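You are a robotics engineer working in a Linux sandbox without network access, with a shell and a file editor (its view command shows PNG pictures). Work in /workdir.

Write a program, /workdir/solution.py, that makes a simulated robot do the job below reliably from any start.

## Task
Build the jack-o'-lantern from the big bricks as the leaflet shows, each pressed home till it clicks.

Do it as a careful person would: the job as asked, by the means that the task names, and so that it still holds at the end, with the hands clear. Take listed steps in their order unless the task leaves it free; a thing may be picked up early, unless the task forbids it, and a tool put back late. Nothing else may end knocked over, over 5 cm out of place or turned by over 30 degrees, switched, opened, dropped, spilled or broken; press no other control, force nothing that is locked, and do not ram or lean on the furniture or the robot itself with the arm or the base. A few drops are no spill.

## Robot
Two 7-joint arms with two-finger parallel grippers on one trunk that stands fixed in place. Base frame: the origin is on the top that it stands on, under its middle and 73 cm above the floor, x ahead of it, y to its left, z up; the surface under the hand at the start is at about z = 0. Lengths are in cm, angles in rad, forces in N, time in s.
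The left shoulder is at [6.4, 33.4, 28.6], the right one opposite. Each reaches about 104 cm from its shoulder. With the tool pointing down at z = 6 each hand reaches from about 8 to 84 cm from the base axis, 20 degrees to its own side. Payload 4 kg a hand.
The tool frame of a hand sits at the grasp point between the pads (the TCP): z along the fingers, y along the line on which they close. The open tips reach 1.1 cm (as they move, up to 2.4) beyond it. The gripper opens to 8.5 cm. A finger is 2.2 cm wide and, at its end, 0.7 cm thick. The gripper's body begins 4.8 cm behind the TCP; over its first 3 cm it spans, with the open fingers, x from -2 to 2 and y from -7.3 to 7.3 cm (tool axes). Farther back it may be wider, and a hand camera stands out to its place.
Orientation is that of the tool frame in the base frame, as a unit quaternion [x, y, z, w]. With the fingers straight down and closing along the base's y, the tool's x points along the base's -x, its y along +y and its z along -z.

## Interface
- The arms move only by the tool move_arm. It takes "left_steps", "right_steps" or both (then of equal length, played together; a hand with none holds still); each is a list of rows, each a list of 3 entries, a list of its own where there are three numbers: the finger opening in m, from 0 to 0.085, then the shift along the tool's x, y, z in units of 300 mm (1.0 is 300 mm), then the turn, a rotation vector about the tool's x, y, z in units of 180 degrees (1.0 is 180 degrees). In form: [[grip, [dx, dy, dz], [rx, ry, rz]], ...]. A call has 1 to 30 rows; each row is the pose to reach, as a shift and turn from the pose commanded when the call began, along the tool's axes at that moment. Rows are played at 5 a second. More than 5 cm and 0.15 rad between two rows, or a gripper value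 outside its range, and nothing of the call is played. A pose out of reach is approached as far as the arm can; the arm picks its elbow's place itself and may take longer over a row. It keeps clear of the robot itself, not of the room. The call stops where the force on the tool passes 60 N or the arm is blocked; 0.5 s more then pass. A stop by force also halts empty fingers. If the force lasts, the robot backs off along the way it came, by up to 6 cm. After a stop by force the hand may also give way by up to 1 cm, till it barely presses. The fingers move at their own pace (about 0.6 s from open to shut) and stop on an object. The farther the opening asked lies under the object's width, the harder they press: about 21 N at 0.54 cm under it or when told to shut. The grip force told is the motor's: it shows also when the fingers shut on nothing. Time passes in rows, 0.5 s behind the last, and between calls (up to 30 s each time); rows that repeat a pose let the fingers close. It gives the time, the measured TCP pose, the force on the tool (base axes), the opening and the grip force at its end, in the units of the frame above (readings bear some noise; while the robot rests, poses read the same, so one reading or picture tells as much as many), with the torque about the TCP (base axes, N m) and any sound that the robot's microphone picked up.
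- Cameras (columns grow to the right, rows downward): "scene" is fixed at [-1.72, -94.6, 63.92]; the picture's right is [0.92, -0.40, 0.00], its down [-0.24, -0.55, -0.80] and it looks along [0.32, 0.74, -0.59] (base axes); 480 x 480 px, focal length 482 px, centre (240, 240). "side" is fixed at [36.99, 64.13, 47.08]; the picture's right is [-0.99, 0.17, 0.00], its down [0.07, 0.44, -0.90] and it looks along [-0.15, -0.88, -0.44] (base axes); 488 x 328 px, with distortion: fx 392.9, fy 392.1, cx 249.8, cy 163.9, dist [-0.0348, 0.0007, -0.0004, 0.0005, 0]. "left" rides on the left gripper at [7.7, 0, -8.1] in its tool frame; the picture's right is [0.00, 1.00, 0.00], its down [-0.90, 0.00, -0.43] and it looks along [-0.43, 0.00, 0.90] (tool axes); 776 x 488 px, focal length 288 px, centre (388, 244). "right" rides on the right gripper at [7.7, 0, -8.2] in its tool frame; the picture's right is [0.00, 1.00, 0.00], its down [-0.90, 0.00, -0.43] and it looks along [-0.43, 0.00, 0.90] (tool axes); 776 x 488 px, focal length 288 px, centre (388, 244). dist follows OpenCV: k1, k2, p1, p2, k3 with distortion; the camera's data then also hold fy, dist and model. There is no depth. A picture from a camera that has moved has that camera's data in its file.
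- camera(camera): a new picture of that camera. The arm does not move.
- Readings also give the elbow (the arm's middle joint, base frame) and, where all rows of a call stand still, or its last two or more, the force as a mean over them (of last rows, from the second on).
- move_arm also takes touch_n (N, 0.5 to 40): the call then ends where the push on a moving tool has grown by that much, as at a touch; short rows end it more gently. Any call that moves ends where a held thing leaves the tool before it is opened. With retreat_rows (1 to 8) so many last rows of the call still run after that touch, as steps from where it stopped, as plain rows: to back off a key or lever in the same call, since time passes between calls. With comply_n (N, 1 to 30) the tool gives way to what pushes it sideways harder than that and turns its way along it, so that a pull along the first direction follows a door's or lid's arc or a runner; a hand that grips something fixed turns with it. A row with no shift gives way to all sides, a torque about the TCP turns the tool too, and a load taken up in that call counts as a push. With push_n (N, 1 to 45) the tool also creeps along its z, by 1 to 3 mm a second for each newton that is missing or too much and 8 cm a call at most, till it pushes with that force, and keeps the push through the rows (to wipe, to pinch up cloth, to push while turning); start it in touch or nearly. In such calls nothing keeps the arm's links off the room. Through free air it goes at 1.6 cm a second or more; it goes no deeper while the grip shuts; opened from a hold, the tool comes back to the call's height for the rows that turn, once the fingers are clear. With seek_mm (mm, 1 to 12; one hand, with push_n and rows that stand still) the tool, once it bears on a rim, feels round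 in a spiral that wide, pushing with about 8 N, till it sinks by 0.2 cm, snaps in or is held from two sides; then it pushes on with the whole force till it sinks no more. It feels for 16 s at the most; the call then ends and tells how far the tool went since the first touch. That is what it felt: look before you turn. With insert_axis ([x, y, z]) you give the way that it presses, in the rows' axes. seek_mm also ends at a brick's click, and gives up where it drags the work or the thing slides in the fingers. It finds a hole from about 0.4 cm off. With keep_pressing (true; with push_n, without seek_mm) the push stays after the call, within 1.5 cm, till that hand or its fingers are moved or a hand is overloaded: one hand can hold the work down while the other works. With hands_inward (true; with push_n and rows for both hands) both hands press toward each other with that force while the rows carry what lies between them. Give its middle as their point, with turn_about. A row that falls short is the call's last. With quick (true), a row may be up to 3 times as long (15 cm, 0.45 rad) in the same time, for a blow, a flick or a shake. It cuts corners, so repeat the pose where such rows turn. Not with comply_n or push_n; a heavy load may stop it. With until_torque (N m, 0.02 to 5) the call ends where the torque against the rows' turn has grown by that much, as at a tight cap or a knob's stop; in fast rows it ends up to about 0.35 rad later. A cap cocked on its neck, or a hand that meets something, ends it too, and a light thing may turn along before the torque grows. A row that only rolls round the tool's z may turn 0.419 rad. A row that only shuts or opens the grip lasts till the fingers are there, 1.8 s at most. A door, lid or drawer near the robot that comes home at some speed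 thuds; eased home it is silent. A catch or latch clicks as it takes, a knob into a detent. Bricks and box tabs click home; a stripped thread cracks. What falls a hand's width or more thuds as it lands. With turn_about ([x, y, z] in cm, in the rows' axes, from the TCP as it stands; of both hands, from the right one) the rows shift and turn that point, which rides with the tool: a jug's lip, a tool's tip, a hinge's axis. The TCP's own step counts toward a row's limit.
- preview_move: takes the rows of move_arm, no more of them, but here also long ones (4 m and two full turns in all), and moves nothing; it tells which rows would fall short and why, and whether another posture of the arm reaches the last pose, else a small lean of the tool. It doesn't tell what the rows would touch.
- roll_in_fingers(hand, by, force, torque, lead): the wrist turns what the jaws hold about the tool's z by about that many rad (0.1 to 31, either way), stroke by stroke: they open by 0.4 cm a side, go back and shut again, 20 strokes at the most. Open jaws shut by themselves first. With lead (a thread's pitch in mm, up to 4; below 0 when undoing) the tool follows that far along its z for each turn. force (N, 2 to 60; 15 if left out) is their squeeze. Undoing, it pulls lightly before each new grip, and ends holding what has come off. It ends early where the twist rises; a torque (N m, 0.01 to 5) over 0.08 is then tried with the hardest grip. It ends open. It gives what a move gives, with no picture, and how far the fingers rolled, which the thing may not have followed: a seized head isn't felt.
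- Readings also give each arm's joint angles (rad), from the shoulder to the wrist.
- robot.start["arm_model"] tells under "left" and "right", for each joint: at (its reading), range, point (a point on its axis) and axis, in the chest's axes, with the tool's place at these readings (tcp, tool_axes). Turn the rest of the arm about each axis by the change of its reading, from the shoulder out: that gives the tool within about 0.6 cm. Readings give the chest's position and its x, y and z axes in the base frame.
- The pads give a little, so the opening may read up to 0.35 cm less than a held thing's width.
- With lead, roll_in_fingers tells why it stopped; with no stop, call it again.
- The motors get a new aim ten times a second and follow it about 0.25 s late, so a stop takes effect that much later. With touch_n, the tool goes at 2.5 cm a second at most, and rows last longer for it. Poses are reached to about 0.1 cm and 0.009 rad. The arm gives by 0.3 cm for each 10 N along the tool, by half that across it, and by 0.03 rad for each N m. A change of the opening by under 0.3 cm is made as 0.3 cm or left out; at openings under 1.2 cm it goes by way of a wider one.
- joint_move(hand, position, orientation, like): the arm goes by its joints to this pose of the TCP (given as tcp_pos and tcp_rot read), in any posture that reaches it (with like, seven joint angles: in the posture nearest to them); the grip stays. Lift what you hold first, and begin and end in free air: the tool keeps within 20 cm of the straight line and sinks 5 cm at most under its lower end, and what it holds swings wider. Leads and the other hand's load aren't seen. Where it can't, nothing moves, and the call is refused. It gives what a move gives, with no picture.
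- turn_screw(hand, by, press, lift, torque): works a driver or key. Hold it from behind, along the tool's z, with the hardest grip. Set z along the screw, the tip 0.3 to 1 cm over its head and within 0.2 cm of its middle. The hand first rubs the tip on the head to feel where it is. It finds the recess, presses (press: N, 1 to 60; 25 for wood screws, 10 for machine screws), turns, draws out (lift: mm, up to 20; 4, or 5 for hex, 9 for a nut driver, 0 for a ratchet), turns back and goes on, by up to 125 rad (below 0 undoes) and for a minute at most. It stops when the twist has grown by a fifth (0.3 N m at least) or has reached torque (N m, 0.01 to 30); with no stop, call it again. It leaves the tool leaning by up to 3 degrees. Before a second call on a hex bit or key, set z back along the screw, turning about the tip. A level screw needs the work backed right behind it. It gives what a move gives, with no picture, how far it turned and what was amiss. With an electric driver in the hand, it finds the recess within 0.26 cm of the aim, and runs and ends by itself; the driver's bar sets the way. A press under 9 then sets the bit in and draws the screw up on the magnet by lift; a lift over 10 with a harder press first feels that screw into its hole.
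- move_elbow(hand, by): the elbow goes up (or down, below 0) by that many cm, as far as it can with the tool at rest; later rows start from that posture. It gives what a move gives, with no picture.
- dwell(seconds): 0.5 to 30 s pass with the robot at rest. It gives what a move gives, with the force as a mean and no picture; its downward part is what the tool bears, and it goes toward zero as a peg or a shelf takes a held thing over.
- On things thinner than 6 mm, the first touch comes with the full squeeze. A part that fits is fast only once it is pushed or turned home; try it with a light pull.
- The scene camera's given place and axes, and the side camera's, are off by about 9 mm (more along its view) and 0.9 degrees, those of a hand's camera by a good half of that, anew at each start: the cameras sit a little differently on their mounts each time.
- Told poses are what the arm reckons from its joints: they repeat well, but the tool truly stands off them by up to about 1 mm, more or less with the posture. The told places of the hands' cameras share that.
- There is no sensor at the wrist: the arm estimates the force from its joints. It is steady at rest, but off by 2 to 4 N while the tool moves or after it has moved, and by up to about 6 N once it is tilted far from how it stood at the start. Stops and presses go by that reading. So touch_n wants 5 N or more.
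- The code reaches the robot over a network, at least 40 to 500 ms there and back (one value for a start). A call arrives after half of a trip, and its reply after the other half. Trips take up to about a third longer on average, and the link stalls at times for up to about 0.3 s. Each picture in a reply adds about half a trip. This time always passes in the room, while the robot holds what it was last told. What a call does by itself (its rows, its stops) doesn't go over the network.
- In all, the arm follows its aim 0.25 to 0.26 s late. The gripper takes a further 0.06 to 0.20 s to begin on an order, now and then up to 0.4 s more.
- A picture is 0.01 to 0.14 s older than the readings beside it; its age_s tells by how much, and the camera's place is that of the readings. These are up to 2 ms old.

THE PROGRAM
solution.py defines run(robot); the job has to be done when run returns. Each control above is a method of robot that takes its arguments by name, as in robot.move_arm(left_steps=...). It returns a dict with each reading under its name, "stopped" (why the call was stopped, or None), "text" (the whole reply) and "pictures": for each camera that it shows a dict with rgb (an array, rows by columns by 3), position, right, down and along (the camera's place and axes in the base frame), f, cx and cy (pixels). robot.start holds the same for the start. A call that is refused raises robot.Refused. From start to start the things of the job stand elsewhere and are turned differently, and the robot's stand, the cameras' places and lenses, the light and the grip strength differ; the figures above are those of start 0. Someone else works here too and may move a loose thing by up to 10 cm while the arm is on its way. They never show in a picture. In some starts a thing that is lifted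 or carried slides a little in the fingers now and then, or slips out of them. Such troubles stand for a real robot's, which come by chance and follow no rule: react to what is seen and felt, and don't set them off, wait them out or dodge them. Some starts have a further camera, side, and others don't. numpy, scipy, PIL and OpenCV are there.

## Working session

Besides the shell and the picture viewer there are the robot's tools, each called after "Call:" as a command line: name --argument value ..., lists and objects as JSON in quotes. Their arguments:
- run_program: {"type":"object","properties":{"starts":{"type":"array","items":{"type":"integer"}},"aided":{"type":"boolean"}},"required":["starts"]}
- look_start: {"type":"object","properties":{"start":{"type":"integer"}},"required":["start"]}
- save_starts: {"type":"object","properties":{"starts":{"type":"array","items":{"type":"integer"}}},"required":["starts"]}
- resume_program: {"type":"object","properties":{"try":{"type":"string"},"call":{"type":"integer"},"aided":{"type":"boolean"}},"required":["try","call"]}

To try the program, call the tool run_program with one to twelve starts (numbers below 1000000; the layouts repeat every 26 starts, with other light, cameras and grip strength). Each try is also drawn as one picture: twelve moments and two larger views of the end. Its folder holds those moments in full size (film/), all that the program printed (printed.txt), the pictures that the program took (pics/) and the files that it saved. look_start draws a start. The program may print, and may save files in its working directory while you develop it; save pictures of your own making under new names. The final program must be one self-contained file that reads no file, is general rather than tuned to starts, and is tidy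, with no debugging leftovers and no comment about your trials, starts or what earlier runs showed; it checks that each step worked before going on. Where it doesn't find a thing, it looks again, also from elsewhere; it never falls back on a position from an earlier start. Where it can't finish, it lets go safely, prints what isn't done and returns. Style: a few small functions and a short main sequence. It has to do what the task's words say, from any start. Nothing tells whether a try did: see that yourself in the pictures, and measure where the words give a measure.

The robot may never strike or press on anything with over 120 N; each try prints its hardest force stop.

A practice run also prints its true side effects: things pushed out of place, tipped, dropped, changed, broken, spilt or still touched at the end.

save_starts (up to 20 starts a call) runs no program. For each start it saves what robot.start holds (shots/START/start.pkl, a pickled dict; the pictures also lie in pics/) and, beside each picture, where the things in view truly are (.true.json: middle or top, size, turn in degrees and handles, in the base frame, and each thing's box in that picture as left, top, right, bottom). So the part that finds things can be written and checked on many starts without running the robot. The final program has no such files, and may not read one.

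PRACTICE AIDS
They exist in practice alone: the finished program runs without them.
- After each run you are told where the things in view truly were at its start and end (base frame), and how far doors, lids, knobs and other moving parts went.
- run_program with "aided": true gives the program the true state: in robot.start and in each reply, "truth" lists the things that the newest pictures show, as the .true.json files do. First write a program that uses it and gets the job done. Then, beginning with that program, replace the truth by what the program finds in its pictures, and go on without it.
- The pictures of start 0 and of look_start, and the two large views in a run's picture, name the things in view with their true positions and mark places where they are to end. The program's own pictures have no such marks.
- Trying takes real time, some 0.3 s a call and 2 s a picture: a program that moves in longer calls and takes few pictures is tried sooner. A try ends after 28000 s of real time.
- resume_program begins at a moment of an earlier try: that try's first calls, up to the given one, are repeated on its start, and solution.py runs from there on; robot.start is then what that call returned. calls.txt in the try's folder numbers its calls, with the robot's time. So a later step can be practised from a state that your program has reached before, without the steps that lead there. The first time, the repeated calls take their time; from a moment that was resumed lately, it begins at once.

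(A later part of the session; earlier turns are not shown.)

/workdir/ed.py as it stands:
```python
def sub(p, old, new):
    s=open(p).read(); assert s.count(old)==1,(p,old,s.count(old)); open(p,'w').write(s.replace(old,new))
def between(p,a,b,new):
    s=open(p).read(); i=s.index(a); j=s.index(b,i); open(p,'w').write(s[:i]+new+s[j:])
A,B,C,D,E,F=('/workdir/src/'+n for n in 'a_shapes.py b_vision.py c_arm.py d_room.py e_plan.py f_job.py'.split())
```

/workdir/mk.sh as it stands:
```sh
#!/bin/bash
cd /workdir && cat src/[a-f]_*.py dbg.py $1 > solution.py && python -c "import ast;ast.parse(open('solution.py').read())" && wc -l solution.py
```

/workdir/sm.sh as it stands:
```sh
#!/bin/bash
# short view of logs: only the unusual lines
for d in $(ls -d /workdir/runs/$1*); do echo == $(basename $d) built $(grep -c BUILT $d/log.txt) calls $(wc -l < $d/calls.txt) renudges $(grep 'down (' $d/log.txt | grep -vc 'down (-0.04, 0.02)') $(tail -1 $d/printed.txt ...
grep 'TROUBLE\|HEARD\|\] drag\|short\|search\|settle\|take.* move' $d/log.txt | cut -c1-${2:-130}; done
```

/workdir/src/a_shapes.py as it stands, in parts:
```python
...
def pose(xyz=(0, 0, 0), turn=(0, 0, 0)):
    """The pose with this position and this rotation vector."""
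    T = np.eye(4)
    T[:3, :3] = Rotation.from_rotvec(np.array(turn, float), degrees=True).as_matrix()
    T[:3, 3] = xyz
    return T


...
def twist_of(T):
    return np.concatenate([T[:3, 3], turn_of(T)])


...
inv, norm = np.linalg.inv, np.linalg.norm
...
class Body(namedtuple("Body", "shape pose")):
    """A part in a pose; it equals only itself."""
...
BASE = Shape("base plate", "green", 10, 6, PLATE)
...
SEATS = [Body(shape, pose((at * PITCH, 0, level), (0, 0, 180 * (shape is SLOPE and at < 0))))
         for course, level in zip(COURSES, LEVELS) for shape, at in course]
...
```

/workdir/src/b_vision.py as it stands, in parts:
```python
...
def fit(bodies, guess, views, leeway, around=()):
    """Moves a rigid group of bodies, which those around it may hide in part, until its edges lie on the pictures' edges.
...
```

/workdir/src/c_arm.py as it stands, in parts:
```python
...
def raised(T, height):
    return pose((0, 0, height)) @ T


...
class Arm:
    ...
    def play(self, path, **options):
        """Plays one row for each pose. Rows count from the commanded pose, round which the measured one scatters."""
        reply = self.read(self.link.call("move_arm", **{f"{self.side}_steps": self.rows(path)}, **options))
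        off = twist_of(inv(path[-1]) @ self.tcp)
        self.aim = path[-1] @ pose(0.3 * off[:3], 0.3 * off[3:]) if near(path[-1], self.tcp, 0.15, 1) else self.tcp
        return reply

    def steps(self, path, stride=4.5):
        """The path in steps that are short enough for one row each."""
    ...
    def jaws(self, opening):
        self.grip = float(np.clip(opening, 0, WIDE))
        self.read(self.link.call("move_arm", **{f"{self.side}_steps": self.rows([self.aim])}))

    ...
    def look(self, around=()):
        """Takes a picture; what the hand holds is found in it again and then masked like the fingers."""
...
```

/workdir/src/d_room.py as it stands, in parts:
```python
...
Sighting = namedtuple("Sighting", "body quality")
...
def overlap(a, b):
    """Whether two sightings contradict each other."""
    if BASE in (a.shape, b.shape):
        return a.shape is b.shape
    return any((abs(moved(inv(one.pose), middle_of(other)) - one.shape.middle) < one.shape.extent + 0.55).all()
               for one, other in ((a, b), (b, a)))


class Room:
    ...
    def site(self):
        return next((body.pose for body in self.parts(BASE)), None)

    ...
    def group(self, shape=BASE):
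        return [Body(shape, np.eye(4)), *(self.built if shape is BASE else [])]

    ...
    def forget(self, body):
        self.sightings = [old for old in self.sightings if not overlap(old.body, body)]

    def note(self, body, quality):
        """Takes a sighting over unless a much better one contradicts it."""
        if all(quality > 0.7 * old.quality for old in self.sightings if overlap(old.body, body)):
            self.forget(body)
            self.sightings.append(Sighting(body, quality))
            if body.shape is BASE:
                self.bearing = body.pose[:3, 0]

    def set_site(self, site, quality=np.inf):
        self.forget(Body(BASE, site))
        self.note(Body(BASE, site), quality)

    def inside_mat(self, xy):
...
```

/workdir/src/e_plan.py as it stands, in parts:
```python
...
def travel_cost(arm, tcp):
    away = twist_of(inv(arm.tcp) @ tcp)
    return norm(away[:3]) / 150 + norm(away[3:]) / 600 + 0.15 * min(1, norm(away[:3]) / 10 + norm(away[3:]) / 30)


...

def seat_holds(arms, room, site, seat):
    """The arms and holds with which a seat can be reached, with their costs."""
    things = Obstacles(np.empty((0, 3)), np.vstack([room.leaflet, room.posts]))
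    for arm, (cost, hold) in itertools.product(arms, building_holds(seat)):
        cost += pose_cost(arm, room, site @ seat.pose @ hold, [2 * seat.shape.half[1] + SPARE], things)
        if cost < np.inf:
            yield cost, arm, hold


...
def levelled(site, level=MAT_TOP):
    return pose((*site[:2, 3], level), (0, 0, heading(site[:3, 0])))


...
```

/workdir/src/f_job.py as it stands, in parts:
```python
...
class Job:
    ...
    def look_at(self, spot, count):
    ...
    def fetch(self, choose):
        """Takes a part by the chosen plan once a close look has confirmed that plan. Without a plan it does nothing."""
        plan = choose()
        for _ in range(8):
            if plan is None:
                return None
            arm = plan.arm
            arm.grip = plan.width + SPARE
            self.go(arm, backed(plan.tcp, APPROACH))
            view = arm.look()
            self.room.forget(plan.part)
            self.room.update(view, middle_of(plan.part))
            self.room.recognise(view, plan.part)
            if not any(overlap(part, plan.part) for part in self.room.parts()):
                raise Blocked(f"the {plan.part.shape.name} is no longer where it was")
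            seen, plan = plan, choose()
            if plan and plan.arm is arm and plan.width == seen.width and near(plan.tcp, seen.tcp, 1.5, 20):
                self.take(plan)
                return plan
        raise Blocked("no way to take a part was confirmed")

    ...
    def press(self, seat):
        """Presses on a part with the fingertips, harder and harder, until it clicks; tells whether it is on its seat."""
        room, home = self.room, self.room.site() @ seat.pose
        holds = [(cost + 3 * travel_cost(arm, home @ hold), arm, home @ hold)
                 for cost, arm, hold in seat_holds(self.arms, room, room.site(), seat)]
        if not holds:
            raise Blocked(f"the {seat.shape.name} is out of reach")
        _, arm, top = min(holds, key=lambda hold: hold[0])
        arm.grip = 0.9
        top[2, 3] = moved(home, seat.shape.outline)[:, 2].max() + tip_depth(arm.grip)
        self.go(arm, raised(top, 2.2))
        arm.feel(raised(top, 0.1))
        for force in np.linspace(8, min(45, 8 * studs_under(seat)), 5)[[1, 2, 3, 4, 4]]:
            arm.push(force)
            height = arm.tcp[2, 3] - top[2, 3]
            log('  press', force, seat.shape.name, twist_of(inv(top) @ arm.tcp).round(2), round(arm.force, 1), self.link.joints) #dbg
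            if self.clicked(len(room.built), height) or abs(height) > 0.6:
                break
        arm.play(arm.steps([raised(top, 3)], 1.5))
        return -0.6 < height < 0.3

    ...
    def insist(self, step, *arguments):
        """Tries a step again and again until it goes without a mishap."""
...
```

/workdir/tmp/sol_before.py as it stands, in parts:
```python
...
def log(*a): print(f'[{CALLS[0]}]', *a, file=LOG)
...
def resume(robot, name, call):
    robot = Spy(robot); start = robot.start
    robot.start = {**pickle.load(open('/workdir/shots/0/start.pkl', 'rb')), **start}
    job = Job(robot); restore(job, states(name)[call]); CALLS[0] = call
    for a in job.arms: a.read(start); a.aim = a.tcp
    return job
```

```bash
cd /workdir; cat > tmp/p.py <<'E'
from ed import *
sub(D,'''        if all(quality > 0.7 * old.quality for old in self.sightings if overlap(old.body, body)):
            self.forget(body)
            self.sightings.append(Sighting(body, quality))
            if body.shape is BASE:
                self.bearing = body.pose[:3, 0]

    def set_site(self, site, quality=np.inf):
        self.forget(Body(BASE, site))
        self.note(Body(BASE, site), quality)
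''','''        if all(quality > 0.7 * old.quality for old in self.sightings if overlap(old.body, body)):
            self.put(body, quality)

    def set_site(self, site, quality=np.inf):
        self.put(Body(BASE, site), quality)
''')
sub(D,'''    def note(self, body, quality):''','''    def put(self, body, quality):
        """Replaces what was known of this place. A quality of 0 marks a part that has to be found again."""
        self.forget(body)
        self.sightings.append(Sighting(body, quality))
        if body.shape is BASE:
            self.bearing = body.pose[:3, 0]

    def note(self, body, quality):''')
sub(D,'''            self.forget(body)
            self.note(old.body, view''','''            self.forget(body)
            self.note(old.body, view''')
sub(F,'''        self.room.forget(plan.part)
        self.room.note(plan.part, 0)
''','''        self.room.put(plan.part, 0)
''')
sub(F,'''        holds = [(cost + 3 * travel_cost(arm, home @ hold), arm, home @ hold)
                 for cost, arm, hold in seat_holds(self.arms, room, room.site(), seat)]
''','''        holds = [(cost + 3 * travel_cost(arm, home @ hold) - studs_pressed(seat.shape, hold), arm, home @ hold)
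                 for cost, arm, hold in seat_holds(self.arms, room, room.site(), seat)]
''')
sub(E,'''def seat_holds(''','''def studs_pressed(shape, hold):
    """How many studs the nearly shut fingertips bear on; on too few they may dig in."""
    return sum(abs(stud[0] - hold[0, 3]) < 1.3 for stud in shape.studs)


def seat_holds(''')
E
python tmp/p.py; cat > tmp/e.py <<'E'
def run(robot):
    job = resume(robot, '044_start1112', 79)
    job.room.set_site(pose((9.5,-16.1,-0.0),(0,0,-100.6)), 0)
    job.look_at(job.room.site()[:3,3], 2)
    job.insist(job.prepare_site)
    log('site', twist_of(job.room.site()).round(1))
    job.insist(job.build, SEATS[:3])
E
./mk.sh tmp/e.py; tail -n +3 tmp/o1.txt | sed 's/ F .*//' | cut -d' ' -f3- | sort | uniq -c
```

```text
1798 solution.py
     11 black 2x2
     77 black 2x4
     37 green 2x3 plate
      3 orange 2x1
      7 orange 2x2
    128 orange 2x3
     77 orange 2x4
      4 orange slope
      3 yellow 2x2
```

Call:
resume_program --try "044_start1112" --call 79

```text
start 1112: the program ran to its end; ended at 372 s after 81 calls; force stops 0; side effects: none; picture: runs/046_start1112/film.png
truly, at the start (base frame, cm): green base plate middle [15.7, -16.7, 1.2], turned -104.0 degrees; orange two-by-three brick middle [30.0, 2.3, 2.1], turned 80.0 degrees; orange two-by-three brick middle [38.2, -40.7, 2.1], turned 1.0 degrees; orange two-by-two brick middle [31.5, -41.7, 2.1], turned -22.0 degrees; black two-by-four brick middle [43.0, 16.0, 2.1], turned 80.0 degrees; orange two-by-two brick middle [46.3, -9.0, 2.1], turned 162.0 degrees; orange two-by-three brick middle [32.7, 12.4, 2.1], turned -151.0 degrees; yellow two-by-two brick middle [39.9, 7.3, 2.1], turned -59.0 degrees; orange two-by-three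 brick middle [29.5, -29.0, 2.1], turned -72.0 degrees; orange one-by-two brick middle [20.7, 12.5, 2.1], turned 122.0 degrees; black two-by-two brick middle [22.5, 5.9, 2.1], turned -61.0 degrees; orange two-by-two brick middle [32.2, -7.7, 2.1], turned -127.0 degrees; black two-by-two brick middle [20.8, 40.6, 2.1], turned 153.0 degrees; orange one-by-two brick middle [39.1, 25.1, 2.1], turned 157.0 degrees; orange two-by-two sloped brick middle [29.1, 35.0, 2.1], turned -87.0 degrees; orange two-by-four brick middle [46.3, 29.8, 2.1], turned -2.0 degrees
truly, at the end (base frame, cm): green base plate middle [25.6, -16.4, 1.4], turned -101.0 degrees; orange two-by-three brick middle [26.0, -14.0, 2.7], turned 79.0 degrees; orange two-by-three brick middle [38.2, -40.7, 2.1], turned 1.0 degrees; orange two-by-two brick middle [31.5, -41.7, 2.1], turned -22.0 degrees; black two-by-four brick middle [25.6, -16.4, 4.6], turned 79.0 degrees; orange two-by-two brick middle [46.3, -9.0, 2.1], turned 162.0 degrees; orange two-by-three brick middle [25.1, -18.7, 2.7], turned 79.0 degrees; yellow two-by-two brick middle [39.9, 7.3, 2.1], turned -59.0 degrees; orange two-by-three brick middle [29.5, -29.0, 2.1], turned -72.0 degrees; orange one-by-two brick middle [20.7, 12.5, 2.1], turned 122.0 degrees; black two-by-two brick middle [22.5, 5.9, 2.1], turned -61.0 degrees; orange two-by-two brick middle [36.2, -4.4, 2.1], turned -120.0 degrees; black two-by-two brick middle [20.8, 40.6, 2.1], turned 153.0 degrees; orange one-by-two brick middle [39.1, 25.1, 2.1], turned 157.0 degrees; orange two-by-two sloped brick middle [29.1, 35.0, 2.1], turned -87.0 degrees; orange two-by-four brick middle [46.3, 29.8, 2.1], turned -2.0 degrees
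```

```bash
cd /workdir; cat runs/046_start1112/log.txt | grep -v 'hold\|site \[' | cut -c1-120 | head -30; cat > tmp/e.py <<'E'
def run(robot):
    job = resume(robot, '044_start1108', 544)
    arm, room = job.arms[0], job.room
    job.active = arm
    def check(tag):
        view = arm.look()
        R = [fit(room.group(), raised(levelled(room.site()), z), [view], (1,1,.5,3,3,5)) for z in (0, .7, 1.4, 2.1, 2.8, 3.5)]
        r = max(R, key=lambda r: r.score)
        print(tag, arm.tcp[:3,3].round(2), arm.opening, round(arm.force,1), twist_of(inv(room.site()) @ r.pose).round(2), round(r.share,2))
    check('pressed')
    low = arm.tcp
    arm.play([raised(low, 0.6)]*2)
    check('eased')
    arm.jaws(4.5)
    check('opened')
    arm.play(arm.steps([raised(low, 3)], 1.5))
    check('up')
E
./mk.sh tmp/e.py
```

```text
[86] take orange 2x3 [29.9  2.3  1.9] left  tilt 0 lean 0 cost 0.1
[97]   down (-0.04, 0.02) [ 0.07 -0.03 -0.32 -0.09 -0.07  0.08] 5.2 0
[98]   push 11 [ 0.07 -0.02 -0.28 -0.17  0.02 -0.08] 10.3 0
[99]   sound heard: click
[99]   push 17 [ 0.11 -0.02  0.02 -0.09 -0.07 -0.08] 14.5 1
[102] BUILT 1
[102] drag [16.  0.  0.] 1 left [ 10.  -13.7   3.6] tilt 0 cost 0.0
[107]   carried [ 26.03 -13.83   4.55] 1.3027757498904933 3.17
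[109] search base plate [ 26. -16.   1.]
[120] take orange 2x3 [32.6 12.5  1.9] left  tilt 0 lean 0 cost 0.4
[131]   down (-0.04, 0.02) [-0.06 -0.02 -0.35  0.13  0.12  0.17] 5.1 1
[132]   push 11 [-0.01 -0.04 -0.31  0.13  0.12  0.17] 12.2 1
[133]   sound heard: click
[133]   push 17 [ 0.06 -0.07 -0.04  0.13  0.12  0.17] 13.9 2
[135] BUILT 2
[137] take black 2x4 [42.9 16.   1.9] left  tilt 0 lean 0 cost 0.1
[148]   down (-0.04, 0.02) [ 0.03 -0.08 -0.35  0.26  0.25  0.3 ] 4.0 2
[149]   push 11 [ 0.05 -0.09 -0.32  0.25  0.09  0.3 ] 11.5 2
[150]   push 17 [ 0.06 -0.08 -0.28  0.42  0.23  0.3 ] 16.0 2
[152]   came along
[158]   press 17.25 black 2x4 [ 0.   -0.05 -0.22 -0.08  0.16 -0.26] 17.0 2
[159]   sound heard: click
[159]   press 26.5 black 2x4 [ 0.04 -0.07  0.08 -0.    0.07 -0.26] 26.6 3
[160] BUILT 3
1808 solution.py
```

Call:
resume_program --try "044_start1108" --call 544

```text
start 1108: the program ran to its end; ended at 1049 s after 7 calls; force stops 0; side effects: wj pumpkin is still touched; picture: runs/047_start1108/film.png
truly, at the start (base frame, cm): green base plate middle [22.7, -22.0, 1.4], turned 68.0 degrees; orange two-by-three brick middle [19.2, -44.9, 2.1], turned 63.0 degrees; orange two-by-three brick middle [49.3, -48.9, 2.1], turned 156.0 degrees; orange two-by-two brick middle [42.2, -57.0, 2.1], turned -54.0 degrees; black two-by-four brick middle [48.6, -9.0, 2.1], turned -102.0 degrees; orange two-by-two brick middle [43.6, -17.9, 2.1], turned -87.0 degrees; orange two-by-three brick middle [19.9, -2.1, 2.1], turned -71.0 degrees; yellow two-by-two brick middle [47.8, -41.9, 2.1], turned 17.0 degrees; orange two-by-three brick middle [32.8, -47.4, 2.1], turned 75.0 degrees; orange one-by-two brick middle [15.3, 6.1, 0.8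], turned 81.0 degrees; black two-by-two brick middle [27.6, -8.5, 2.1], turned 175.0 degrees; orange two-by-two brick middle [33.7, -65.1, 2.1], turned 5.0 degrees; black two-by-two brick middle [36.8, -32.8, 2.1], turned -125.0 degrees; orange one-by-two brick middle [27.8, 10.8, 2.1], turned 120.0 degrees; orange two-by-two sloped brick middle [38.0, 10.6, 2.1], turned 72.0 degrees; orange two-by-four brick middle [35.5, -2.8, 2.1], turned -148.0 degrees
truly, at the end (base frame, cm): green base plate middle [20.6, -20.4, 3.9], turned 69.0 degrees; orange two-by-three brick middle [19.7, -22.7, 5.2], turned 69.0 degrees; orange two-by-three brick middle [22.1, -16.8, 9.1], turned 69.0 degrees; orange two-by-two brick middle [18.9, -24.9, 7.0], turned 159.0 degrees; black two-by-four brick middle [20.6, -20.5, 7.1], turned -111.0 degrees; orange two-by-two brick middle [22.4, -16.0, 7.2], turned -111.0 degrees; orange two-by-three brick middle [21.5, -18.2, 5.2], turned -111.0 degrees; yellow two-by-two brick middle [20.6, -20.5, 9.0], turned 69.0 degrees; orange two-by-three brick middle [19.2, -24.2, 9.0], turned 69.0 degrees; orange one-by-two brick middle [18.6, -25.8, 10.9], turned 159.0 degrees; black two-by-two brick middle [21.8, -17.6, 11.0], turned 159.0 degrees; orange two-by-two brick middle [20.6, -20.5, 10.9], turned -111.0 degrees; black two-by-two brick middle [19.5, -23.5, 10.9], turned 159.0 degrees; orange one-by-two brick middle [22.7, -15.3, 11.0], turned 159.0 degrees; orange two-by-two sloped brick middle [22.4, -16.1, 12.9], turned 69.0 degrees; orange two-by-four brick middle [20.7, -20.6, 12.9], turned -111.0 degrees
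pressed [ 23.31 -20.99  14.15] 1.04 21.8 [-0.04 -0.47  1.05 -2.5  -0.48  1.18] 0.32
eased [ 23.24 -21.03  14.17] 1.0 13.5 [-0.02 -0.47  1.19 -2.14 -0.32  1.22] 0.35
opened [ 23.11 -20.95  14.1 ] 4.52 -0.4 [-0.18 -0.22  3.47 -0.95  1.11  1.36] 0.13
up [ 23.32 -20.87  16.41] 4.52 -2.1 [-0.31 -0.14  3.5   0.69  2.17  0.85] 0.15
```

```bash
cd /workdir; cat > tmp/e.py <<'E'
def run(robot):
    job = resume(robot, '044_start1108', 544)
    arm, room = job.arms[0], job.room
    job.active = arm
    def check(tag):
        print(tag, arm.tcp[:3,3].round(2), arm.opening, round(arm.force,1))
    check('pressed')
    low = arm.tcp
    arm.play([raised(low, 0.6)]*2)
    check('eased')
    arm.jaws(4)
    check('opened')
    arm.jaws(0)
    check('shut')
    arm.jaws(arm.opening + 0.9)
    check('loose')
    arm.play(arm.steps([raised(low, 3)], 1.5))
    check('up')
E
./mk.sh tmp/e.py
```

```text
1809 solution.py
```

Call:
resume_program --try "044_start1108" --call 544

```text
start 1108: the program ran to its end; ended at 1049 s after 5 calls; force stops 0; side effects: wj pumpkin is still touched; picture: runs/048_start1108/film.png
truly, at the start (base frame, cm): green base plate middle [22.7, -22.0, 1.4], turned 68.0 degrees; orange two-by-three brick middle [19.2, -44.9, 2.1], turned 63.0 degrees; orange two-by-three brick middle [49.3, -48.9, 2.1], turned 156.0 degrees; orange two-by-two brick middle [42.2, -57.0, 2.1], turned -54.0 degrees; black two-by-four brick middle [48.6, -9.0, 2.1], turned -102.0 degrees; orange two-by-two brick middle [43.6, -17.9, 2.1], turned -87.0 degrees; orange two-by-three brick middle [19.9, -2.1, 2.1], turned -71.0 degrees; yellow two-by-two brick middle [47.8, -41.9, 2.1], turned 17.0 degrees; orange two-by-three brick middle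 [32.8, -47.4, 2.1], turned 75.0 degrees; orange one-by-two brick middle [15.3, 6.1, 0.8], turned 81.0 degrees; black two-by-two brick middle [27.6, -8.5, 2.1], turned 175.0 degrees; orange two-by-two brick middle [33.7, -65.1, 2.1], turned 5.0 degrees; black two-by-two brick middle [36.8, -32.8, 2.1], turned -125.0 degrees; orange one-by-two brick middle [27.8, 10.8, 2.1], turned 120.0 degrees; orange two-by-two sloped brick middle [38.0, 10.6, 2.1], turned 72.0 degrees; orange two-by-four brick middle [35.5, -2.8, 2.1], turned -148.0 degrees
truly, at the end (base frame, cm): green base plate middle [21.8, -20.9, 3.7], turned 68.0 degrees; orange two-by-three brick middle [20.9, -23.1, 5.0], turned 68.0 degrees; orange two-by-two brick middle [20.0, -25.4, 6.9], turned 158.0 degrees; black two-by-four brick middle [21.8, -20.9, 6.9], turned -112.0 degrees; orange two-by-three brick middle [22.7, -18.7, 5.0], turned -112.0 degrees; yellow two-by-two brick middle [21.8, -21.0, 8.8], turned 68.0 degrees; orange two-by-three brick middle [20.3, -24.7, 8.8], turned 68.0 degrees; orange one-by-two brick middle [19.7, -26.2, 10.7], turned 158.0 degrees; orange two-by-two brick middle [21.8, -21.0, 10.8], turned -112.0 degrees; black two-by-two brick middle [20.6, -24.0, 10.7], turned 158.0 degrees; orange two-by-two sloped brick middle [23.6, -16.6, 12.7], turned 68.0 degrees; orange two-by-four brick middle [21.8, -21.0, 12.7], turned -112.0 degrees; orange two-by-two sloped brick middle [20.0, -25.5, 12.6], turned -112.0 degrees; green two-by-three building plate middle [22.1, -20.3, 14.0], turned -112.0 degrees; brown two-by-two brick middle [13.5, -37.3, 1.2], turned 94.0 degrees; brown two-by-two building tile middle [38.6, -48.2, 1.2], turned -97.0 degrees
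pressed [ 23.31 -20.99  14.15] 1.04 21.8
eased [ 23.31 -21.03  14.17] 0.92 14.7
opened [ 23.36 -21.07  14.16] 3.96 1.1
shut [ 23.38 -21.06  14.2 ] 0.92 2.3
loose [ 23.36 -21.06  14.19] 1.84 1.9
up [ 23.28 -20.87  16.47] 1.84 0.8
```

```bash
cd /workdir; ./mk.sh; python -m pyflakes solution.py 2>/dev/null | head; rm -rf keep/src_049; cp -r src keep/src_049
```

```text
1791 solution.py
```

Call:
run_program --starts '[1105,1106,1114,1138,1143,1121,1126]'

```text
start 1105: the program ran to its end; ended at 1313 s after 654 calls; force stops 0; side effects: none; picture: runs/049_start1105/film.png
truly, at the start (base frame, cm): green base plate middle [24.2, -1.5, 1.4], turned 102.0 degrees; orange two-by-three brick middle [27.0, -39.9, 2.1], turned 113.0 degrees; orange two-by-three brick middle [35.1, -37.0, 2.1], turned -139.0 degrees; orange two-by-two brick middle [29.5, -25.6, 2.1], turned -175.0 degrees; black two-by-four brick middle [41.9, 12.0, 2.1], turned 140.0 degrees; orange two-by-two brick middle [38.6, -1.6, 2.1], turned 81.0 degrees; orange two-by-three brick middle [14.5, 26.1, 2.1], turned 65.0 degrees; yellow two-by-two brick middle [40.5, 4.8, 2.1], turned 40.0 degrees; orange two-by-three brick middle [16.5, -25.3, 2.1], turned -127.0 degrees; orange one-by-two brick middle [12.0, 43.4, 1.7], turned 10.0 degrees; black two-by-two brick middle [14.9, 37.4, 2.1], turned -35.0 degrees; orange two-by-two brick middle [35.8, -30.4, 2.1], turned -87.0 degrees; black two-by-two brick middle [18.6, 15.8, 2.1], turned -57.0 degrees; orange one-by-two brick middle [10.7, 12.6, 0.8], turned -73.0 degrees; orange two-by-two sloped brick middle [29.4, 36.9, 2.1], turned -170.0 degrees; orange two-by-four brick middle [36.1, 43.2, 2.1], turned -62.0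 degrees
truly, at the end (base frame, cm): green base plate middle [24.1, -1.5, 1.4], turned 102.0 degrees; orange two-by-three brick middle [25.0, -5.4, 6.6], turned 103.0 degrees; orange two-by-three brick middle [23.6, 0.9, 2.7], turned 102.0 degrees; orange two-by-two brick middle [25.2, -6.1, 4.6], turned 103.0 degrees; black two-by-four brick middle [24.1, -1.4, 4.6], turned 102.0 degrees; orange two-by-two brick middle [23.1, 3.2, 4.6], turned 102.0 degrees; orange two-by-three brick middle [23.3, 2.5, 6.6], turned 102.0 degrees; yellow two-by-two brick middle [24.1, -1.4, 6.6], turned 12.0 degrees; orange two-by-three brick middle [24.7, -3.8, 2.7], turned 102.0 degrees; orange one-by-two brick middle [25.4, -6.9, 8.5], turned -167.0 degrees; black two-by-two brick middle [24.8, -4.6, 8.5], turned 103.0 degrees; orange two-by-two brick middle [24.1, -1.4, 8.5], turned -78.0 degrees; black two-by-two brick middle [23.5, 1.7, 8.5], turned -77.0 degrees; orange one-by-two brick middle [22.9, 4.0, 8.5], turned -168.0 degrees; orange two-by-two sloped brick middle [25.2, -6.2, 10.4], turned -77.0 degrees; orange two-by-four brick middle [24.2, -1.5, 10.4], turned -78.0 degrees
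Looking again, as the jaws did not close on the part.
Done: all parts are pressed home on their seats.

start 1106: the program ran to its end; ended at 1188 s after 576 calls; force stops 0; side effects: none; picture: runs/049_start1106/film.png
truly, at the start (base frame, cm): green base plate middle [11.8, 16.0, 1.3], turned -88.0 degrees; orange two-by-three brick middle [11.7, -8.9, 1.8], turned 171.0 degrees; orange two-by-three brick middle [40.5, -13.4, 2.1], turned 48.0 degrees; orange two-by-two brick middle [14.1, -1.1, 2.1], turned -54.0 degrees; black two-by-four brick middle [32.2, 8.9, 2.1], turned -173.0 degrees; orange two-by-two brick middle [39.2, 14.9, 2.1], turned 48.0 degrees; orange two-by-three brick middle [17.1, 50.7, 2.1], turned 105.0 degrees; yellow two-by-two brick middle [41.1, 23.5, 2.1], turned -139.0 degrees; orange two-by-three brick middle [33.3, -12.7, 2.1], turned -34.0 degrees; orange one-by-two brick middle [15.5, 41.1, 2.1], turned -23.0 degrees; black two-by-two brick middle [19.1, 36.3, 2.1], turned 35.0 degrees; orange two-by-two brick middle [20.3, -9.6, 2.1], turned -24.0 degrees; black two-by-two brick middle [28.8, 67.3, 2.1], turned 23.0 degrees; orange one-by-two brick middle [19.0, 64.7, 2.1], turned -68.0 degrees; orange two-by-two sloped brick middle [16.7, 30.1, 2.1], turned 27.0 degrees; orange two-by-four brick middle [42.2, 45.7, 2.1], turned -103.0 degrees
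truly, at the end (base frame, cm): green base plate middle [19.3, 15.8, 1.4], turned -87.0 degrees; orange two-by-three brick middle [19.1, 19.8, 6.6], turned -87.0 degrees; orange two-by-three brick middle [19.2, 18.2, 2.7], turned 93.0 degrees; orange two-by-two brick middle [19.3, 15.8, 8.5], turned 93.0 degrees; black two-by-four brick middle [19.3, 15.8, 4.6], turned -87.0 degrees; orange two-by-two brick middle [19.1, 20.6, 4.6], turned 93.0 degrees; orange two-by-three brick middle [19.6, 11.8, 6.6], turned -87.0 degrees; yellow two-by-two brick middle [19.3, 15.8, 6.6], turned -177.0 degrees; orange two-by-three brick middle [19.5, 13.4, 2.7], turned -87.0 degrees; orange one-by-two brick middle [19.0, 21.4, 8.5], turned 3.0 degrees; black two-by-two brick middle [19.1, 19.0, 8.5], turned -177.0 degrees; orange two-by-two brick middle [19.6, 11.0, 4.6], turned 3.0 degrees; black two-by-two brick middle [19.5, 12.6, 8.5], turned -86.0 degrees; orange one-by-two brick middle [19.7, 10.2, 8.5], turned -176.0 degrees; orange two-by-two sloped brick middle [19.1, 20.6, 10.4], turned 93.0 degrees; orange two-by-four brick middle [19.3, 15.8, 10.4], turned 93.0 degrees
Looking again, as the right hand did not get through: out of reach.
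Done: all parts are pressed home on their seats.

start 1114: the program ran to its end; ended at 1245 s after 591 calls; force stops 0; side effects: none; picture: runs/049_start1114/film.png
truly, at the start (base frame, cm): green base plate middle [29.4, -4.4, 1.4], turned -89.0 degrees; orange two-by-three brick middle [43.4, -38.0, 2.1], turned -95.0 degrees; orange two-by-three brick middle [17.2, -32.0, 2.1], turned -118.0 degrees; orange two-by-two brick middle [38.2, -37.7, 2.1], turned 56.0 degrees; black two-by-four brick middle [41.2, 2.1, 2.1], turned -25.0 degrees; orange two-by-two brick middle [46.7, -21.6, 2.1], turned 21.0 degrees; orange two-by-three brick middle [46.4, 19.9, 2.1], turned -161.0 degrees; yellow two-by-two brick middle [47.1, -15.8, 2.1], turned -126.0 degrees; orange two-by-three brick middle [30.8, -41.1, 2.1], turned 157.0 degrees; orange one-by-two brick middle [14.9, 38.6, 0.8], turned -120.0 degrees; black two-by-two brick middle [27.9, 10.7, 2.1], turned 178.0 degrees; orange two-by-two brick middle [23.2, -42.1, 2.1], turned 119.0 degrees; black two-by-two brick middle [36.4, 40.3, 2.1], turned 60.0 degrees; orange one-by-two brick middle [21.0, 41.5, 2.1], turned 81.0 degrees; orange two-by-two sloped brick middle [17.1, 31.9, 2.1], turned -52.0 degrees; orange two-by-four brick middle [17.7, 7.4, 2.1], turned -155.0 degrees
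truly, at the end (base frame, cm): green base plate middle [29.2, -4.8, 1.4], turned -89.0 degrees; orange two-by-three brick middle [29.1, -0.7, 6.6], turned 91.0 degrees; orange two-by-three brick middle [29.2, -8.7, 6.6], turned 91.0 degrees; orange two-by-two brick middle [29.1, 0.1, 4.6], turned -179.0 degrees; black two-by-four brick middle [29.2, -4.7, 4.6], turned -90.0 degrees; orange two-by-two brick middle [29.2, -9.5, 4.6], turned -89.0 degrees; orange two-by-three brick middle [29.1, -2.4, 2.7], turned 91.0 degrees; yellow two-by-two brick middle [29.2, -4.7, 6.6], turned 90.0 degrees; orange two-by-three brick middle [29.2, -7.2, 2.7], turned -89.0 degrees; orange one-by-two brick middle [29.2, -10.3, 8.5], turned 1.0 degrees; black two-by-two brick middle [29.1, -1.5, 8.5], turned -179.0 degrees; orange two-by-two brick middle [29.2, -4.7, 8.5], turned -180.0 degrees; black two-by-two brick middle [29.2, -7.9, 8.5], turned 1.0 degrees; orange one-by-two brick middle [29.1, 0.9, 8.5], turned -179.0 degrees; orange two-by-two sloped brick middle [29.1, 0.1, 10.4], turned 91.0 degrees; orange two-by-four brick middle [29.2, -4.7, 10.4], turned -90.0 degrees
Looking again, as the right hand did not get through: stopped in row 1 (right hand): the held thing left the tool.
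Done: all parts are pressed home on their seats.

start 1138: the program ran to its end; ended at 1216 s after 558 calls; force stops 0; side effects: none; picture: runs/049_start1138/film.png
truly, at the start (base frame, cm): green base plate middle [15.7, -16.7, 1.2], turned -104.0 degrees; orange two-by-three brick middle [30.0, 2.3, 2.1], turned 80.0 degrees; orange two-by-three brick middle [38.2, -40.7, 2.1], turned 1.0 degrees; orange two-by-two brick middle [31.5, -41.7, 2.1], turned -22.0 degrees; black two-by-four brick middle [43.0, 16.0, 2.1], turned 80.0 degrees; orange two-by-two brick middle [46.3, -9.0, 2.1], turned 162.0 degrees; orange two-by-three brick middle [32.7, 12.4, 2.1], turned -151.0 degrees; yellow two-by-two brick middle [39.9, 7.3, 2.1], turned -59.0 degrees; orange two-by-three brick middle [29.5, -29.0, 2.1], turned -72.0 degrees; orange one-by-two brick middle [20.7, 12.5, 2.1], turned 122.0 degrees; black two-by-two brick middle [22.5, 5.9, 2.1], turned -61.0 degrees; orange two-by-two brick middle [32.2, -7.7, 2.1], turned -127.0 degrees; black two-by-two brick middle [20.8, 40.6, 2.1], turned 153.0 degrees; orange one-by-two brick middle [39.1, 25.1, 2.1], turned 157.0 degrees; orange two-by-two sloped brick middle [29.1, 35.0, 2.1], turned -87.0 degrees; orange two-by-four brick middle [46.3, 29.8, 2.1], turned -2.0 degrees
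truly, at the end (base frame, cm): green base plate middle [25.6, -17.1, 1.4], turned -104.0 degrees; orange two-by-three brick middle [26.2, -14.8, 2.7], turned -104.0 degrees; orange two-by-three brick middle [24.6, -21.0, 6.5], turned -104.0 degrees; orange two-by-two brick middle [25.6, -17.1, 8.5], turned 76.0 degrees; black two-by-four brick middle [25.6, -17.1, 4.6], turned 76.0 degrees; orange two-by-two brick middle [24.4, -21.8, 4.6], turned 166.0 degrees; orange two-by-three brick middle [26.6, -13.3, 6.6], turned -105.0 degrees; yellow two-by-two brick middle [25.6, -17.1, 6.6], turned -14.0 degrees; orange two-by-three brick middle [25.0, -19.5, 2.7], turned -104.0 degrees; orange one-by-two brick middle [24.2, -22.6, 8.5], turned -15.0 degrees; black two-by-two brick middle [26.4, -14.1, 8.5], turned -104.0 degrees; orange two-by-two brick middle [26.8, -12.5, 4.6], turned -105.0 degrees; black two-by-two brick middle [24.8, -20.3, 8.5], turned 75.0 degrees; orange one-by-two brick middle [27.0, -11.7, 8.5], turned 166.0 degrees; orange two-by-two sloped brick middle [24.4, -21.8, 10.4], turned -105.0 degrees; orange two-by-four brick middle [25.6, -17.2, 10.4], turned -104.0 degrees
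Looking again, as no way to take a part was confirmed.
Done: all parts are pressed home on their seats.

start 1143: the program ran to its end; ended at 1411 s after 621 calls; force stops 0; side effects: none; picture: runs/049_start1143/film.png
truly, at the start (base frame, cm): green base plate middle [17.7, -24.0, 1.4], turned -94.0 degrees; orange two-by-three brick middle [32.9, -47.5, 2.1], turned 127.0 degrees; orange two-by-three brick middle [43.9, -57.2, 2.1], turned 22.0 degrees; orange two-by-two brick middle [26.1, -60.5, 2.1], turned -62.0 degrees; black two-by-four brick middle [43.7, -27.5, 2.1], turned -168.0 degrees; orange two-by-two brick middle [39.4, -45.1, 2.1], turned 94.0 degrees; orange two-by-three brick middle [34.4, -21.8, 2.1], turned 32.0 degrees; yellow two-by-two brick middle [42.7, -40.1, 2.1], turned 78.0 degrees; orange two-by-three brick middle [23.4, -51.8, 2.1], turned 68.0 degrees; orange one-by-two brick middle [43.7, 18.8, 2.1], turned 77.0 degrees; black two-by-two brick middle [27.0, 12.0, 2.1], turned 116.0 degrees; orange two-by-two brick middle [47.0, -49.9, 2.1], turned 105.0 degrees; black two-by-two brick middle [36.3, -32.8, 2.1], turned -39.0 degrees; orange one-by-two brick middle [45.5, 11.6, 2.1], turned 164.0 degrees; orange two-by-two sloped brick middle [19.4, 3.9, 2.1], turned -68.0 degrees; orange two-by-four brick middle [37.6, 11.2, 2.1], turned 17.0 degrees
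truly, at the end (base frame, cm): green base plate middle [25.0, -24.0, 1.4], turned -93.0 degrees; orange two-by-three brick middle [24.9, -26.4, 2.7], turned 87.0 degrees; orange two-by-three brick middle [24.8, -28.0, 6.6], turned -93.0 degrees; orange two-by-two brick middle [25.0, -24.0, 8.5], turned 177.0 degrees; black two-by-four brick middle [25.0, -24.0, 4.6], turned -93.0 degrees; orange two-by-two brick middle [25.3, -19.2, 4.6], turned -4.0 degrees; orange two-by-three brick middle [25.2, -21.6, 2.7], turned -93.0 degrees; yellow two-by-two brick middle [25.0, -24.0, 6.6], turned -3.0 degrees; orange two-by-three brick middle [25.3, -20.0, 6.6], turned -93.0 degrees; orange one-by-two brick middle [24.7, -29.6, 8.5], turned -3.0 degrees; black two-by-two brick middle [24.8, -27.2, 8.5], turned 87.0 degrees; orange two-by-two brick middle [24.7, -28.8, 4.6], turned -3.0 degrees; black two-by-two brick middle [25.2, -20.8, 8.5], turned -4.0 degrees; orange one-by-two brick middle [25.4, -18.4, 8.5], turned 177.0 degrees; orange two-by-two sloped brick middle [24.8, -28.8, 10.4], turned -93.0 degrees; orange two-by-four brick middle [25.0, -24.0, 10.4], turned 86.0 degrees
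Looking again, as the jaws did not close on the part.
Done: all parts are pressed home on their seats.

start 1121: the program ran to its end; ended at 910 s after 260 calls; force stops 0; side effects: wj pumpkin on the floor; picture: runs/049_start1121/film.png
truly, at the start (base frame, cm): green base plate middle [18.5, -39.3, 1.4], turned -89.0 degrees; orange two-by-three brick middle [23.5, -21.0, 2.1], turned -162.0 degrees; orange two-by-three brick middle [35.1, -59.5, 2.1], turned -83.0 degrees; orange two-by-two brick middle [38.5, -65.4, 2.1], turned -105.0 degrees; black two-by-four brick middle [35.5, -12.5, 2.1], turned -134.0 degrees; orange two-by-two brick middle [41.5, -48.2, 2.1], turned -155.0 degrees; orange two-by-three brick middle [24.4, -12.4, 2.1], turned -92.0 degrees; yellow two-by-two brick middle [38.6, -25.6, 2.1], turned 143.0 degrees; orange two-by-three brick middle [41.4, -59.0, 2.1], turned -40.0 degrees; orange one-by-two brick middle [14.3, -14.3, 2.1], turned 115.0 degrees; black two-by-two brick middle [11.8, -4.9, 1.7], turned -179.0 degrees; orange two-by-two brick middle [27.2, -35.8, 2.1], turned 78.0 degrees; black two-by-two brick middle [11.9, 3.8, 1.8], turned -140.0 degrees; orange one-by-two brick middle [14.4, 12.2, 2.1], turned 51.0 degrees; orange two-by-two sloped brick middle [42.6, 7.8, 2.1], turned 141.0 degrees; orange two-by-four brick middle [33.7, 15.6, 2.1], turned 44.0 degrees
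truly, at the end (base frame, cm): green base plate middle [15.2, 63.5, -72.5], turned -44.0 degrees; orange two-by-three brick middle [23.5, -21.0, 2.1], turned -162.0 degrees; orange two-by-three brick middle [35.1, -59.5, 2.1], turned -83.0 degrees; orange two-by-two brick middle [38.5, -65.4, 2.1], turned -105.0 degrees; black two-by-four brick middle [36.6, -9.9, 2.1], turned -148.0 degrees; orange two-by-two brick middle [41.5, -48.2, 2.1], turned -155.0 degrees; orange two-by-three brick middle [24.4, -12.4, 2.1], turned -92.0 degrees; yellow two-by-two brick middle [38.6, -25.6, 2.1], turned 143.0 degrees; orange two-by-three brick middle [41.4, -59.0, 2.1], turned -40.0 degrees; orange one-by-two brick middle [14.3, -14.3, 2.1], turned 115.0 degrees; black two-by-two brick middle [11.8, -4.9, 1.7], turned -179.0 degrees; orange two-by-two brick middle [27.3, -57.5, 2.1], turned 90.0 degrees; black two-by-two brick middle [11.9, 3.8, 1.8], turned -140.0 degrees; orange one-by-two brick middle [14.4, 12.2, 2.1], turned 51.0 degrees; orange two-by-two sloped brick middle [42.6, 7.8, 2.1], turned 141.0 degrees; orange two-by-four brick middle [33.7, 15.6, 2.1], turned 44.0 degrees
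Not done, as no base plate was found. Still to be built: orange 2x3, orange 2x3, black 2x4, orange 2x2, orange 2x2, yellow 2x2, orange 2x3, orange 2x3, orange 2x2, black 2x2, black 2x2, orange 2x1, orange 2x1, orange 2x4, orange slope, orange slope, green 2x3 plate, brown 2x2, brown tile.

start 1126: the program ran to its end; ended at 1091 s after 578 calls; force stops 0; side effects: none; picture: runs/049_start1126/film.png
truly, at the start (base frame, cm): green base plate middle [27.2, -14.3, 1.4], turned 2.0 degrees; orange two-by-three brick middle [39.7, -42.6, 2.1], turned 10.0 degrees; orange two-by-three brick middle [27.4, -27.6, 2.1], turned -69.0 degrees; orange two-by-two brick middle [36.0, -28.8, 2.1], turned 164.0 degrees; black two-by-four brick middle [39.6, 7.3, 2.1], turned 136.0 degrees; orange two-by-two brick middle [42.6, -6.8, 2.1], turned 58.0 degrees; orange two-by-three brick middle [29.6, 5.8, 2.1], turned 64.0 degrees; yellow two-by-two brick middle [38.4, -14.7, 2.1], turned -93.0 degrees; orange two-by-three brick middle [20.4, -28.2, 2.1], turned 66.0 degrees; orange one-by-two brick middle [24.4, 12.2, 2.1], turned 44.0 degrees; black two-by-two brick middle [38.0, 25.4, 2.1], turned -137.0 degrees; orange two-by-two brick middle [26.3, -34.8, 2.1], turned -47.0 degrees; black two-by-two brick middle [27.0, 35.9, 2.1], turned 22.0 degrees; orange one-by-two brick middle [16.6, 26.5, 0.8], turned -84.0 degrees; orange two-by-two sloped brick middle [36.9, 41.5, 2.1], turned -7.0 degrees; orange two-by-four brick middle [48.2, 33.4, 2.1], turned -64.0 degrees
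truly, at the end (base frame, cm): green base plate middle [27.2, -14.8, 1.4], turned 2.0 degrees; orange two-by-three brick middle [31.2, -14.6, 6.6], turned 2.0 degrees; orange two-by-three brick middle [29.6, -14.7, 2.7], turned 2.0 degrees; orange two-by-two brick middle [32.0, -14.6, 4.6], turned -178.0 degrees; black two-by-four brick middle [27.2, -14.8, 4.6], turned -178.0 degrees; orange two-by-two brick middle [22.4, -15.0, 4.6], turned -87.0 degrees; orange two-by-three brick middle [24.8, -14.9, 2.7], turned -178.0 degrees; yellow two-by-two brick middle [27.2, -14.8, 6.6], turned 92.0 degrees; orange two-by-three brick middle [23.2, -15.0, 6.6], turned -177.0 degrees; orange one-by-two brick middle [21.6, -15.0, 8.5], turned -88.0 degrees; black two-by-two brick middle [24.0, -14.9, 8.5], turned -177.0 degrees; orange two-by-two brick middle [27.2, -14.8, 8.5], turned -88.0 degrees; black two-by-two brick middle [30.4, -14.7, 8.5], turned 3.0 degrees; orange one-by-two brick middle [32.8, -14.6, 8.5], turned 92.0 degrees; orange two-by-two sloped brick middle [22.4, -15.0, 10.4], turned -178.0 degrees; orange two-by-four brick middle [27.2, -14.8, 10.4], turned 2.0 degrees
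Looking again, as the jaws did not close on the part.
Done: all parts are pressed home on their seats.
```

```bash
cd /workdir; head -30 runs/049_start1121/log.txt | cut -c1-170; ./sm.sh 049 150 | grep -v 'search base\|settle' | head -60
```

```text
[40] mount [ 0.09  0.51 -0.56  0.01 -0.15  0.02] 6 rms 0.17 level 0.1
[40] mount [ 0.09  0.52 -0.57  0.03 -0.15 -0.01] 6 rms 0.16 level 0.1
[54] mount [ 0.03 -0.03  0.13  0.23  0.3   0.04] 6 rms 0.25 level -0.2
[54] mount [ 0.04 -0.03  0.12  0.23  0.29  0.07] 6 rms 0.25 level -0.2
[54] found ['orange 2x4 [33.7 15.6  1.9] 0', 'orange 2x1 [14.4 12.4  1.9] 0', 'orange 2x2 [ 38.4 -65.3   1.9] 0', 'orange 2x3 [ 41.4 -58.9   1.9] 0', 'yellow 2x2 [ 38.5 -
[54] site [ 18.5 -39.2   0.9] -90 0.1
[58] take orange 2x2 [ 27.1 -35.8   1.9] right move tilt 30 lean 0 cost 0.8
[63]   hold [ 0.01  0.03 -0.08 -0.   -0.05 -0.01] 0.93 82 3.17
[65]   hold [ 0.04 -0.02  0.07  0.01 -0.05 -0.02] 0.94 76 3.17
[66]   set down [ 27.2  -57.41   0.91] 0
[68] drag [14. -4.  0.] 1 left [ 20.1 -36.6   4.2] tilt 25 cost 0.8
[74]   touch [ 20.16 -36.61   4.23] -0.3901356858071766
[75]   dragged [ 33.97 -40.67   4.2 ] 3.196513562039501 2.53
[77] search base plate [ 32. -43.   1.]
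[88]   settle orange 2x2 13 4 -> orange 2x2 402 0.95 18 [ 41.5 -48.1   1.9] 0
[88] search base plate [ 25. -38.]
[97] search base plate [ 43. -38.]
[106]   settle orange 2x2 13 4 -> orange 2x2 368 0.94 21 [ 41.5 -48.1   1.9] 0
[106] search base plate [ 25. -56.]
[116]   settle orange 2x3 17 4 -> orange 2x3 486 0.96 18 [ 35.1 -59.4   1.9] 0
[116]   settle orange 2x2 13 4 -> orange 2x2 416 0.95 20 [ 27.3 -57.4   1.9] 0
[116]   settle brown tile 4 4 -> brown tile 109 0.73 64 [ 15.2 -60.1   1.1] 10
[116] search base plate [ 43. -56.]
[124]   settle orange 2x2 13 4 -> orange 2x2 364 0.9 35 [ 41.4 -48.2   1.9] 0
[124]   settle orange 2x3 17 4 -> orange 2x3 556 0.94 28 [ 35.1 -59.5   1.9] 0
[124]   settle orange 2x3 17 4 -> orange 2x3 572 0.92 42 [ 41.4 -58.9   1.9] 0
[124]   settle orange 2x2 13 4 -> orange 2x2 450 0.97 11 [ 38.5 -65.3   1.8] 0
[124] search base plate [ 25. -19.]
[127] HEARD heard: thud, thud
[135]   settle orange 2x1 17 4 -> orange 2x1 262 0.89 32 [ 14.3 -14.2   1.9] 1
== 049_start1105 built 19 calls 654 renudges 10 Done: all parts are pressed home on their seats.
[57] take brown 2x2 [11.7  3.4  1.4] left move tilt 30 lean 21 cost 1.2
[68] search orange 2x3 [38. -2.  2.]
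[79] search orange 2x3 [14. 25.  2.]
[231] take orange 2x3 [14.5 26.2  1.8] left move tilt 40 lean 0 cost 1.1
[234] TROUBLE the jaws did not close on the part [15.5 25.7  3.4]
[267] take orange 2x3 [ 26.8 -39.9   1.9] right move tilt 30 lean 0 cost 1.0
[298] HEARD heard: pop
[355] take black 2x2 [14.7 37.4  1.8] right move tilt 40 lean 1 cost 1.7
[402] take orange 2x1 [11.  12.6  0.8] right move tilt 33 lean 90 cost 3.4
[449] take orange 2x1 [12.1 43.4  1.5] left move tilt 38 lean 23 cost 4.9
[507] take orange slope [41.6 29.8  1.9] left move tilt 15 lean 0 cost 0.6
[539] take orange slope [29.4 37.   1.9] left move tilt 15 lean 0 cost 0.6
[571] take green 2x3 plate [21.2 45.3  1.2] left move tilt 15 lean 0 cost 2.7
== 049_start1106 built 19 calls 576 renudges 0 Done: all parts are pressed home on their seats.
[54] drag [8. 0. 0.] 1 right [14.9 14.5  4.3] tilt 0 cost 0.7
[72] take orange slope [16.7 30.2  1.9] right move tilt 30 lean 0 cost 1.6
[199] take orange 2x3 [11.7 -8.8  1.6] left move tilt 15 lean 14 cost 0.6
[235] take orange 2x3 [17.1 50.7  1.9] left move tilt 30 lean 0 cost 0.8
[266] take orange 2x2 [14.  -0.9  1.9] left move tilt 30 lean 0 cost 0.8
[299]   short right_joint angles: [1.096, 1.216, -1.051, 0.648, 0.951, 1.573, 0.435] | right hand out of reach, approached as far as the arm can: row 
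[299] TROUBLE the right hand did not get through: out of reach [22.  32.7 13.2]
[313] take black 2x2 [19.2 36.3  1.9] left move tilt 40 lean 1 cost 1.0
[364] take orange 2x1 [15.5 40.9  1.8] left move tilt 40 lean 0 cost 1.1
[464] take orange slope [28.5 44.7  1.9] left move tilt 30 lean 0 cost 0.8
[520] take brown 2x2 [3. 9. 1.] right move tilt 15 lean 0 cost 0.8
== 049_start1114 built 19 calls 591 renudges 7 Done: all parts are pressed home on their seats.
[177] take yellow 2x2 [ 47.  -15.8   1.9] left move tilt 15 lean 0 cost 1.1
[227] take orange 2x3 [ 17.  -32.    1.9] right move tilt 40 lean 0 cost 1.3
[268] take orange 2x2 [ 23.1 -42.2   1.9] right move tilt 30 lean 0 cost 0.9
[274]   short right_joint angles: [-0.634, 0.784, -0.866, 2.253, 0.815, 1.11, -0.368] | stopped in row 1 (right hand): the held thing left the tool; t
[274] TROUBLE the right hand did not get through: stopped in row 1 (right hand): the held thing left the tool [ 24.6 -41.4   7. ]
[284] take orange 2x2 [ 23.7 -42.    1.8] right move tilt 30 lean 0 cost 0.8
[359] take orange 2x1 [20.8 41.4  1.9] left move tilt 30 lean 0 cost 1.5
[389] take orange 2x1 [14.9 38.5  0.8] right move tilt 40 lean 90 cost 3.6
[404] take orange 2x1 [26.4 26.5  1.7] left move tilt 40 lean 90 cost 2.2
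[457] take orange slope [17.  31.9  1.9] right move tilt 30 lean 0 cost 1.0
[492] take orange slope [25.4 40.1  1.9] right move tilt 30 lean 0 cost 1.5
== 049_start1121 built 0 calls 260 renudges 0 Not done, as no base plate was found. Still to be built: orange 2x3, orange 2x3, black 2x4, orange 2
[58] take orange 2x2 [ 27.1 -35.8   1.9] right move tilt 30 lean 0 cost 0.8
[68] drag [14. -4.  0.] 1 left [ 20.1 -36.6   4.2] tilt 25 cost 0.8
[127] HEARD heard: thud, thud
== 049_start1126 built 19 calls 578 renudges 12 Done: all parts are pressed home on their seats.
[104] TROUBLE the jaws did not close on the part [39.5  7.5  3.9]
[298] take black 2x2 [26.9 36.   1.9] left move tilt 30 lean 0 cost 0.8
[350] take orange 2x1 [16.7 26.6  0.8] right move tilt 30 lean 90 cost 1.8
[363] take orange 2x1 [22.1 25.7  1.7] right move tilt 33 lean 90 cost 3.5
[462] take orange slope [20.3 39.6  1.9] left move tilt 30 lean 0 cost 1.2
== 049_start1138 built 19 calls 558 renudges 0 Done: all parts are pressed home on their seats.
[58] take orange 2x2 [32.2 -7.6  1.9] left move tilt 0 lean 0 cost 0.5
[68] drag [10.  0.  0.] 1 left [ 19.9 -12.8   4. ] tilt 0 cost 1.3
[212] take orange 2x3 [ 38.2 -40.6   1.9] right move tilt 15 lean 0 cost 0.6
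[294] take black 2x2 [20.8 40.7  1.9] left move tilt 40 lean 0 cost 1.1
[353] TROUBLE no way to take a part was confirmed [21.2 12.8  9.4]
[366] take orange 2x1 [20.6 12.5  1.9] right move tilt 0 lean 0 cost 0.4
[440] take orange slope [29.1 35.1  1.9] left move tilt 15 lean 0 cost 0.9
[473] take green 2x3 plate [17.4 19.8  1. ] right move tilt 5 lean 19 cost 1.2
== 049_start1143 built 19 calls 621 renudges 2 Done: all parts are pressed home on their seats.
[55] take brown 2x2 [ 26.6 -28.7   1.9] left move tilt 0 lean 0 cost 0.7
[65] drag [8. 0. 0.] 1 left [ 20.8 -24.1   4.3] tilt 0 cost 0.4
```

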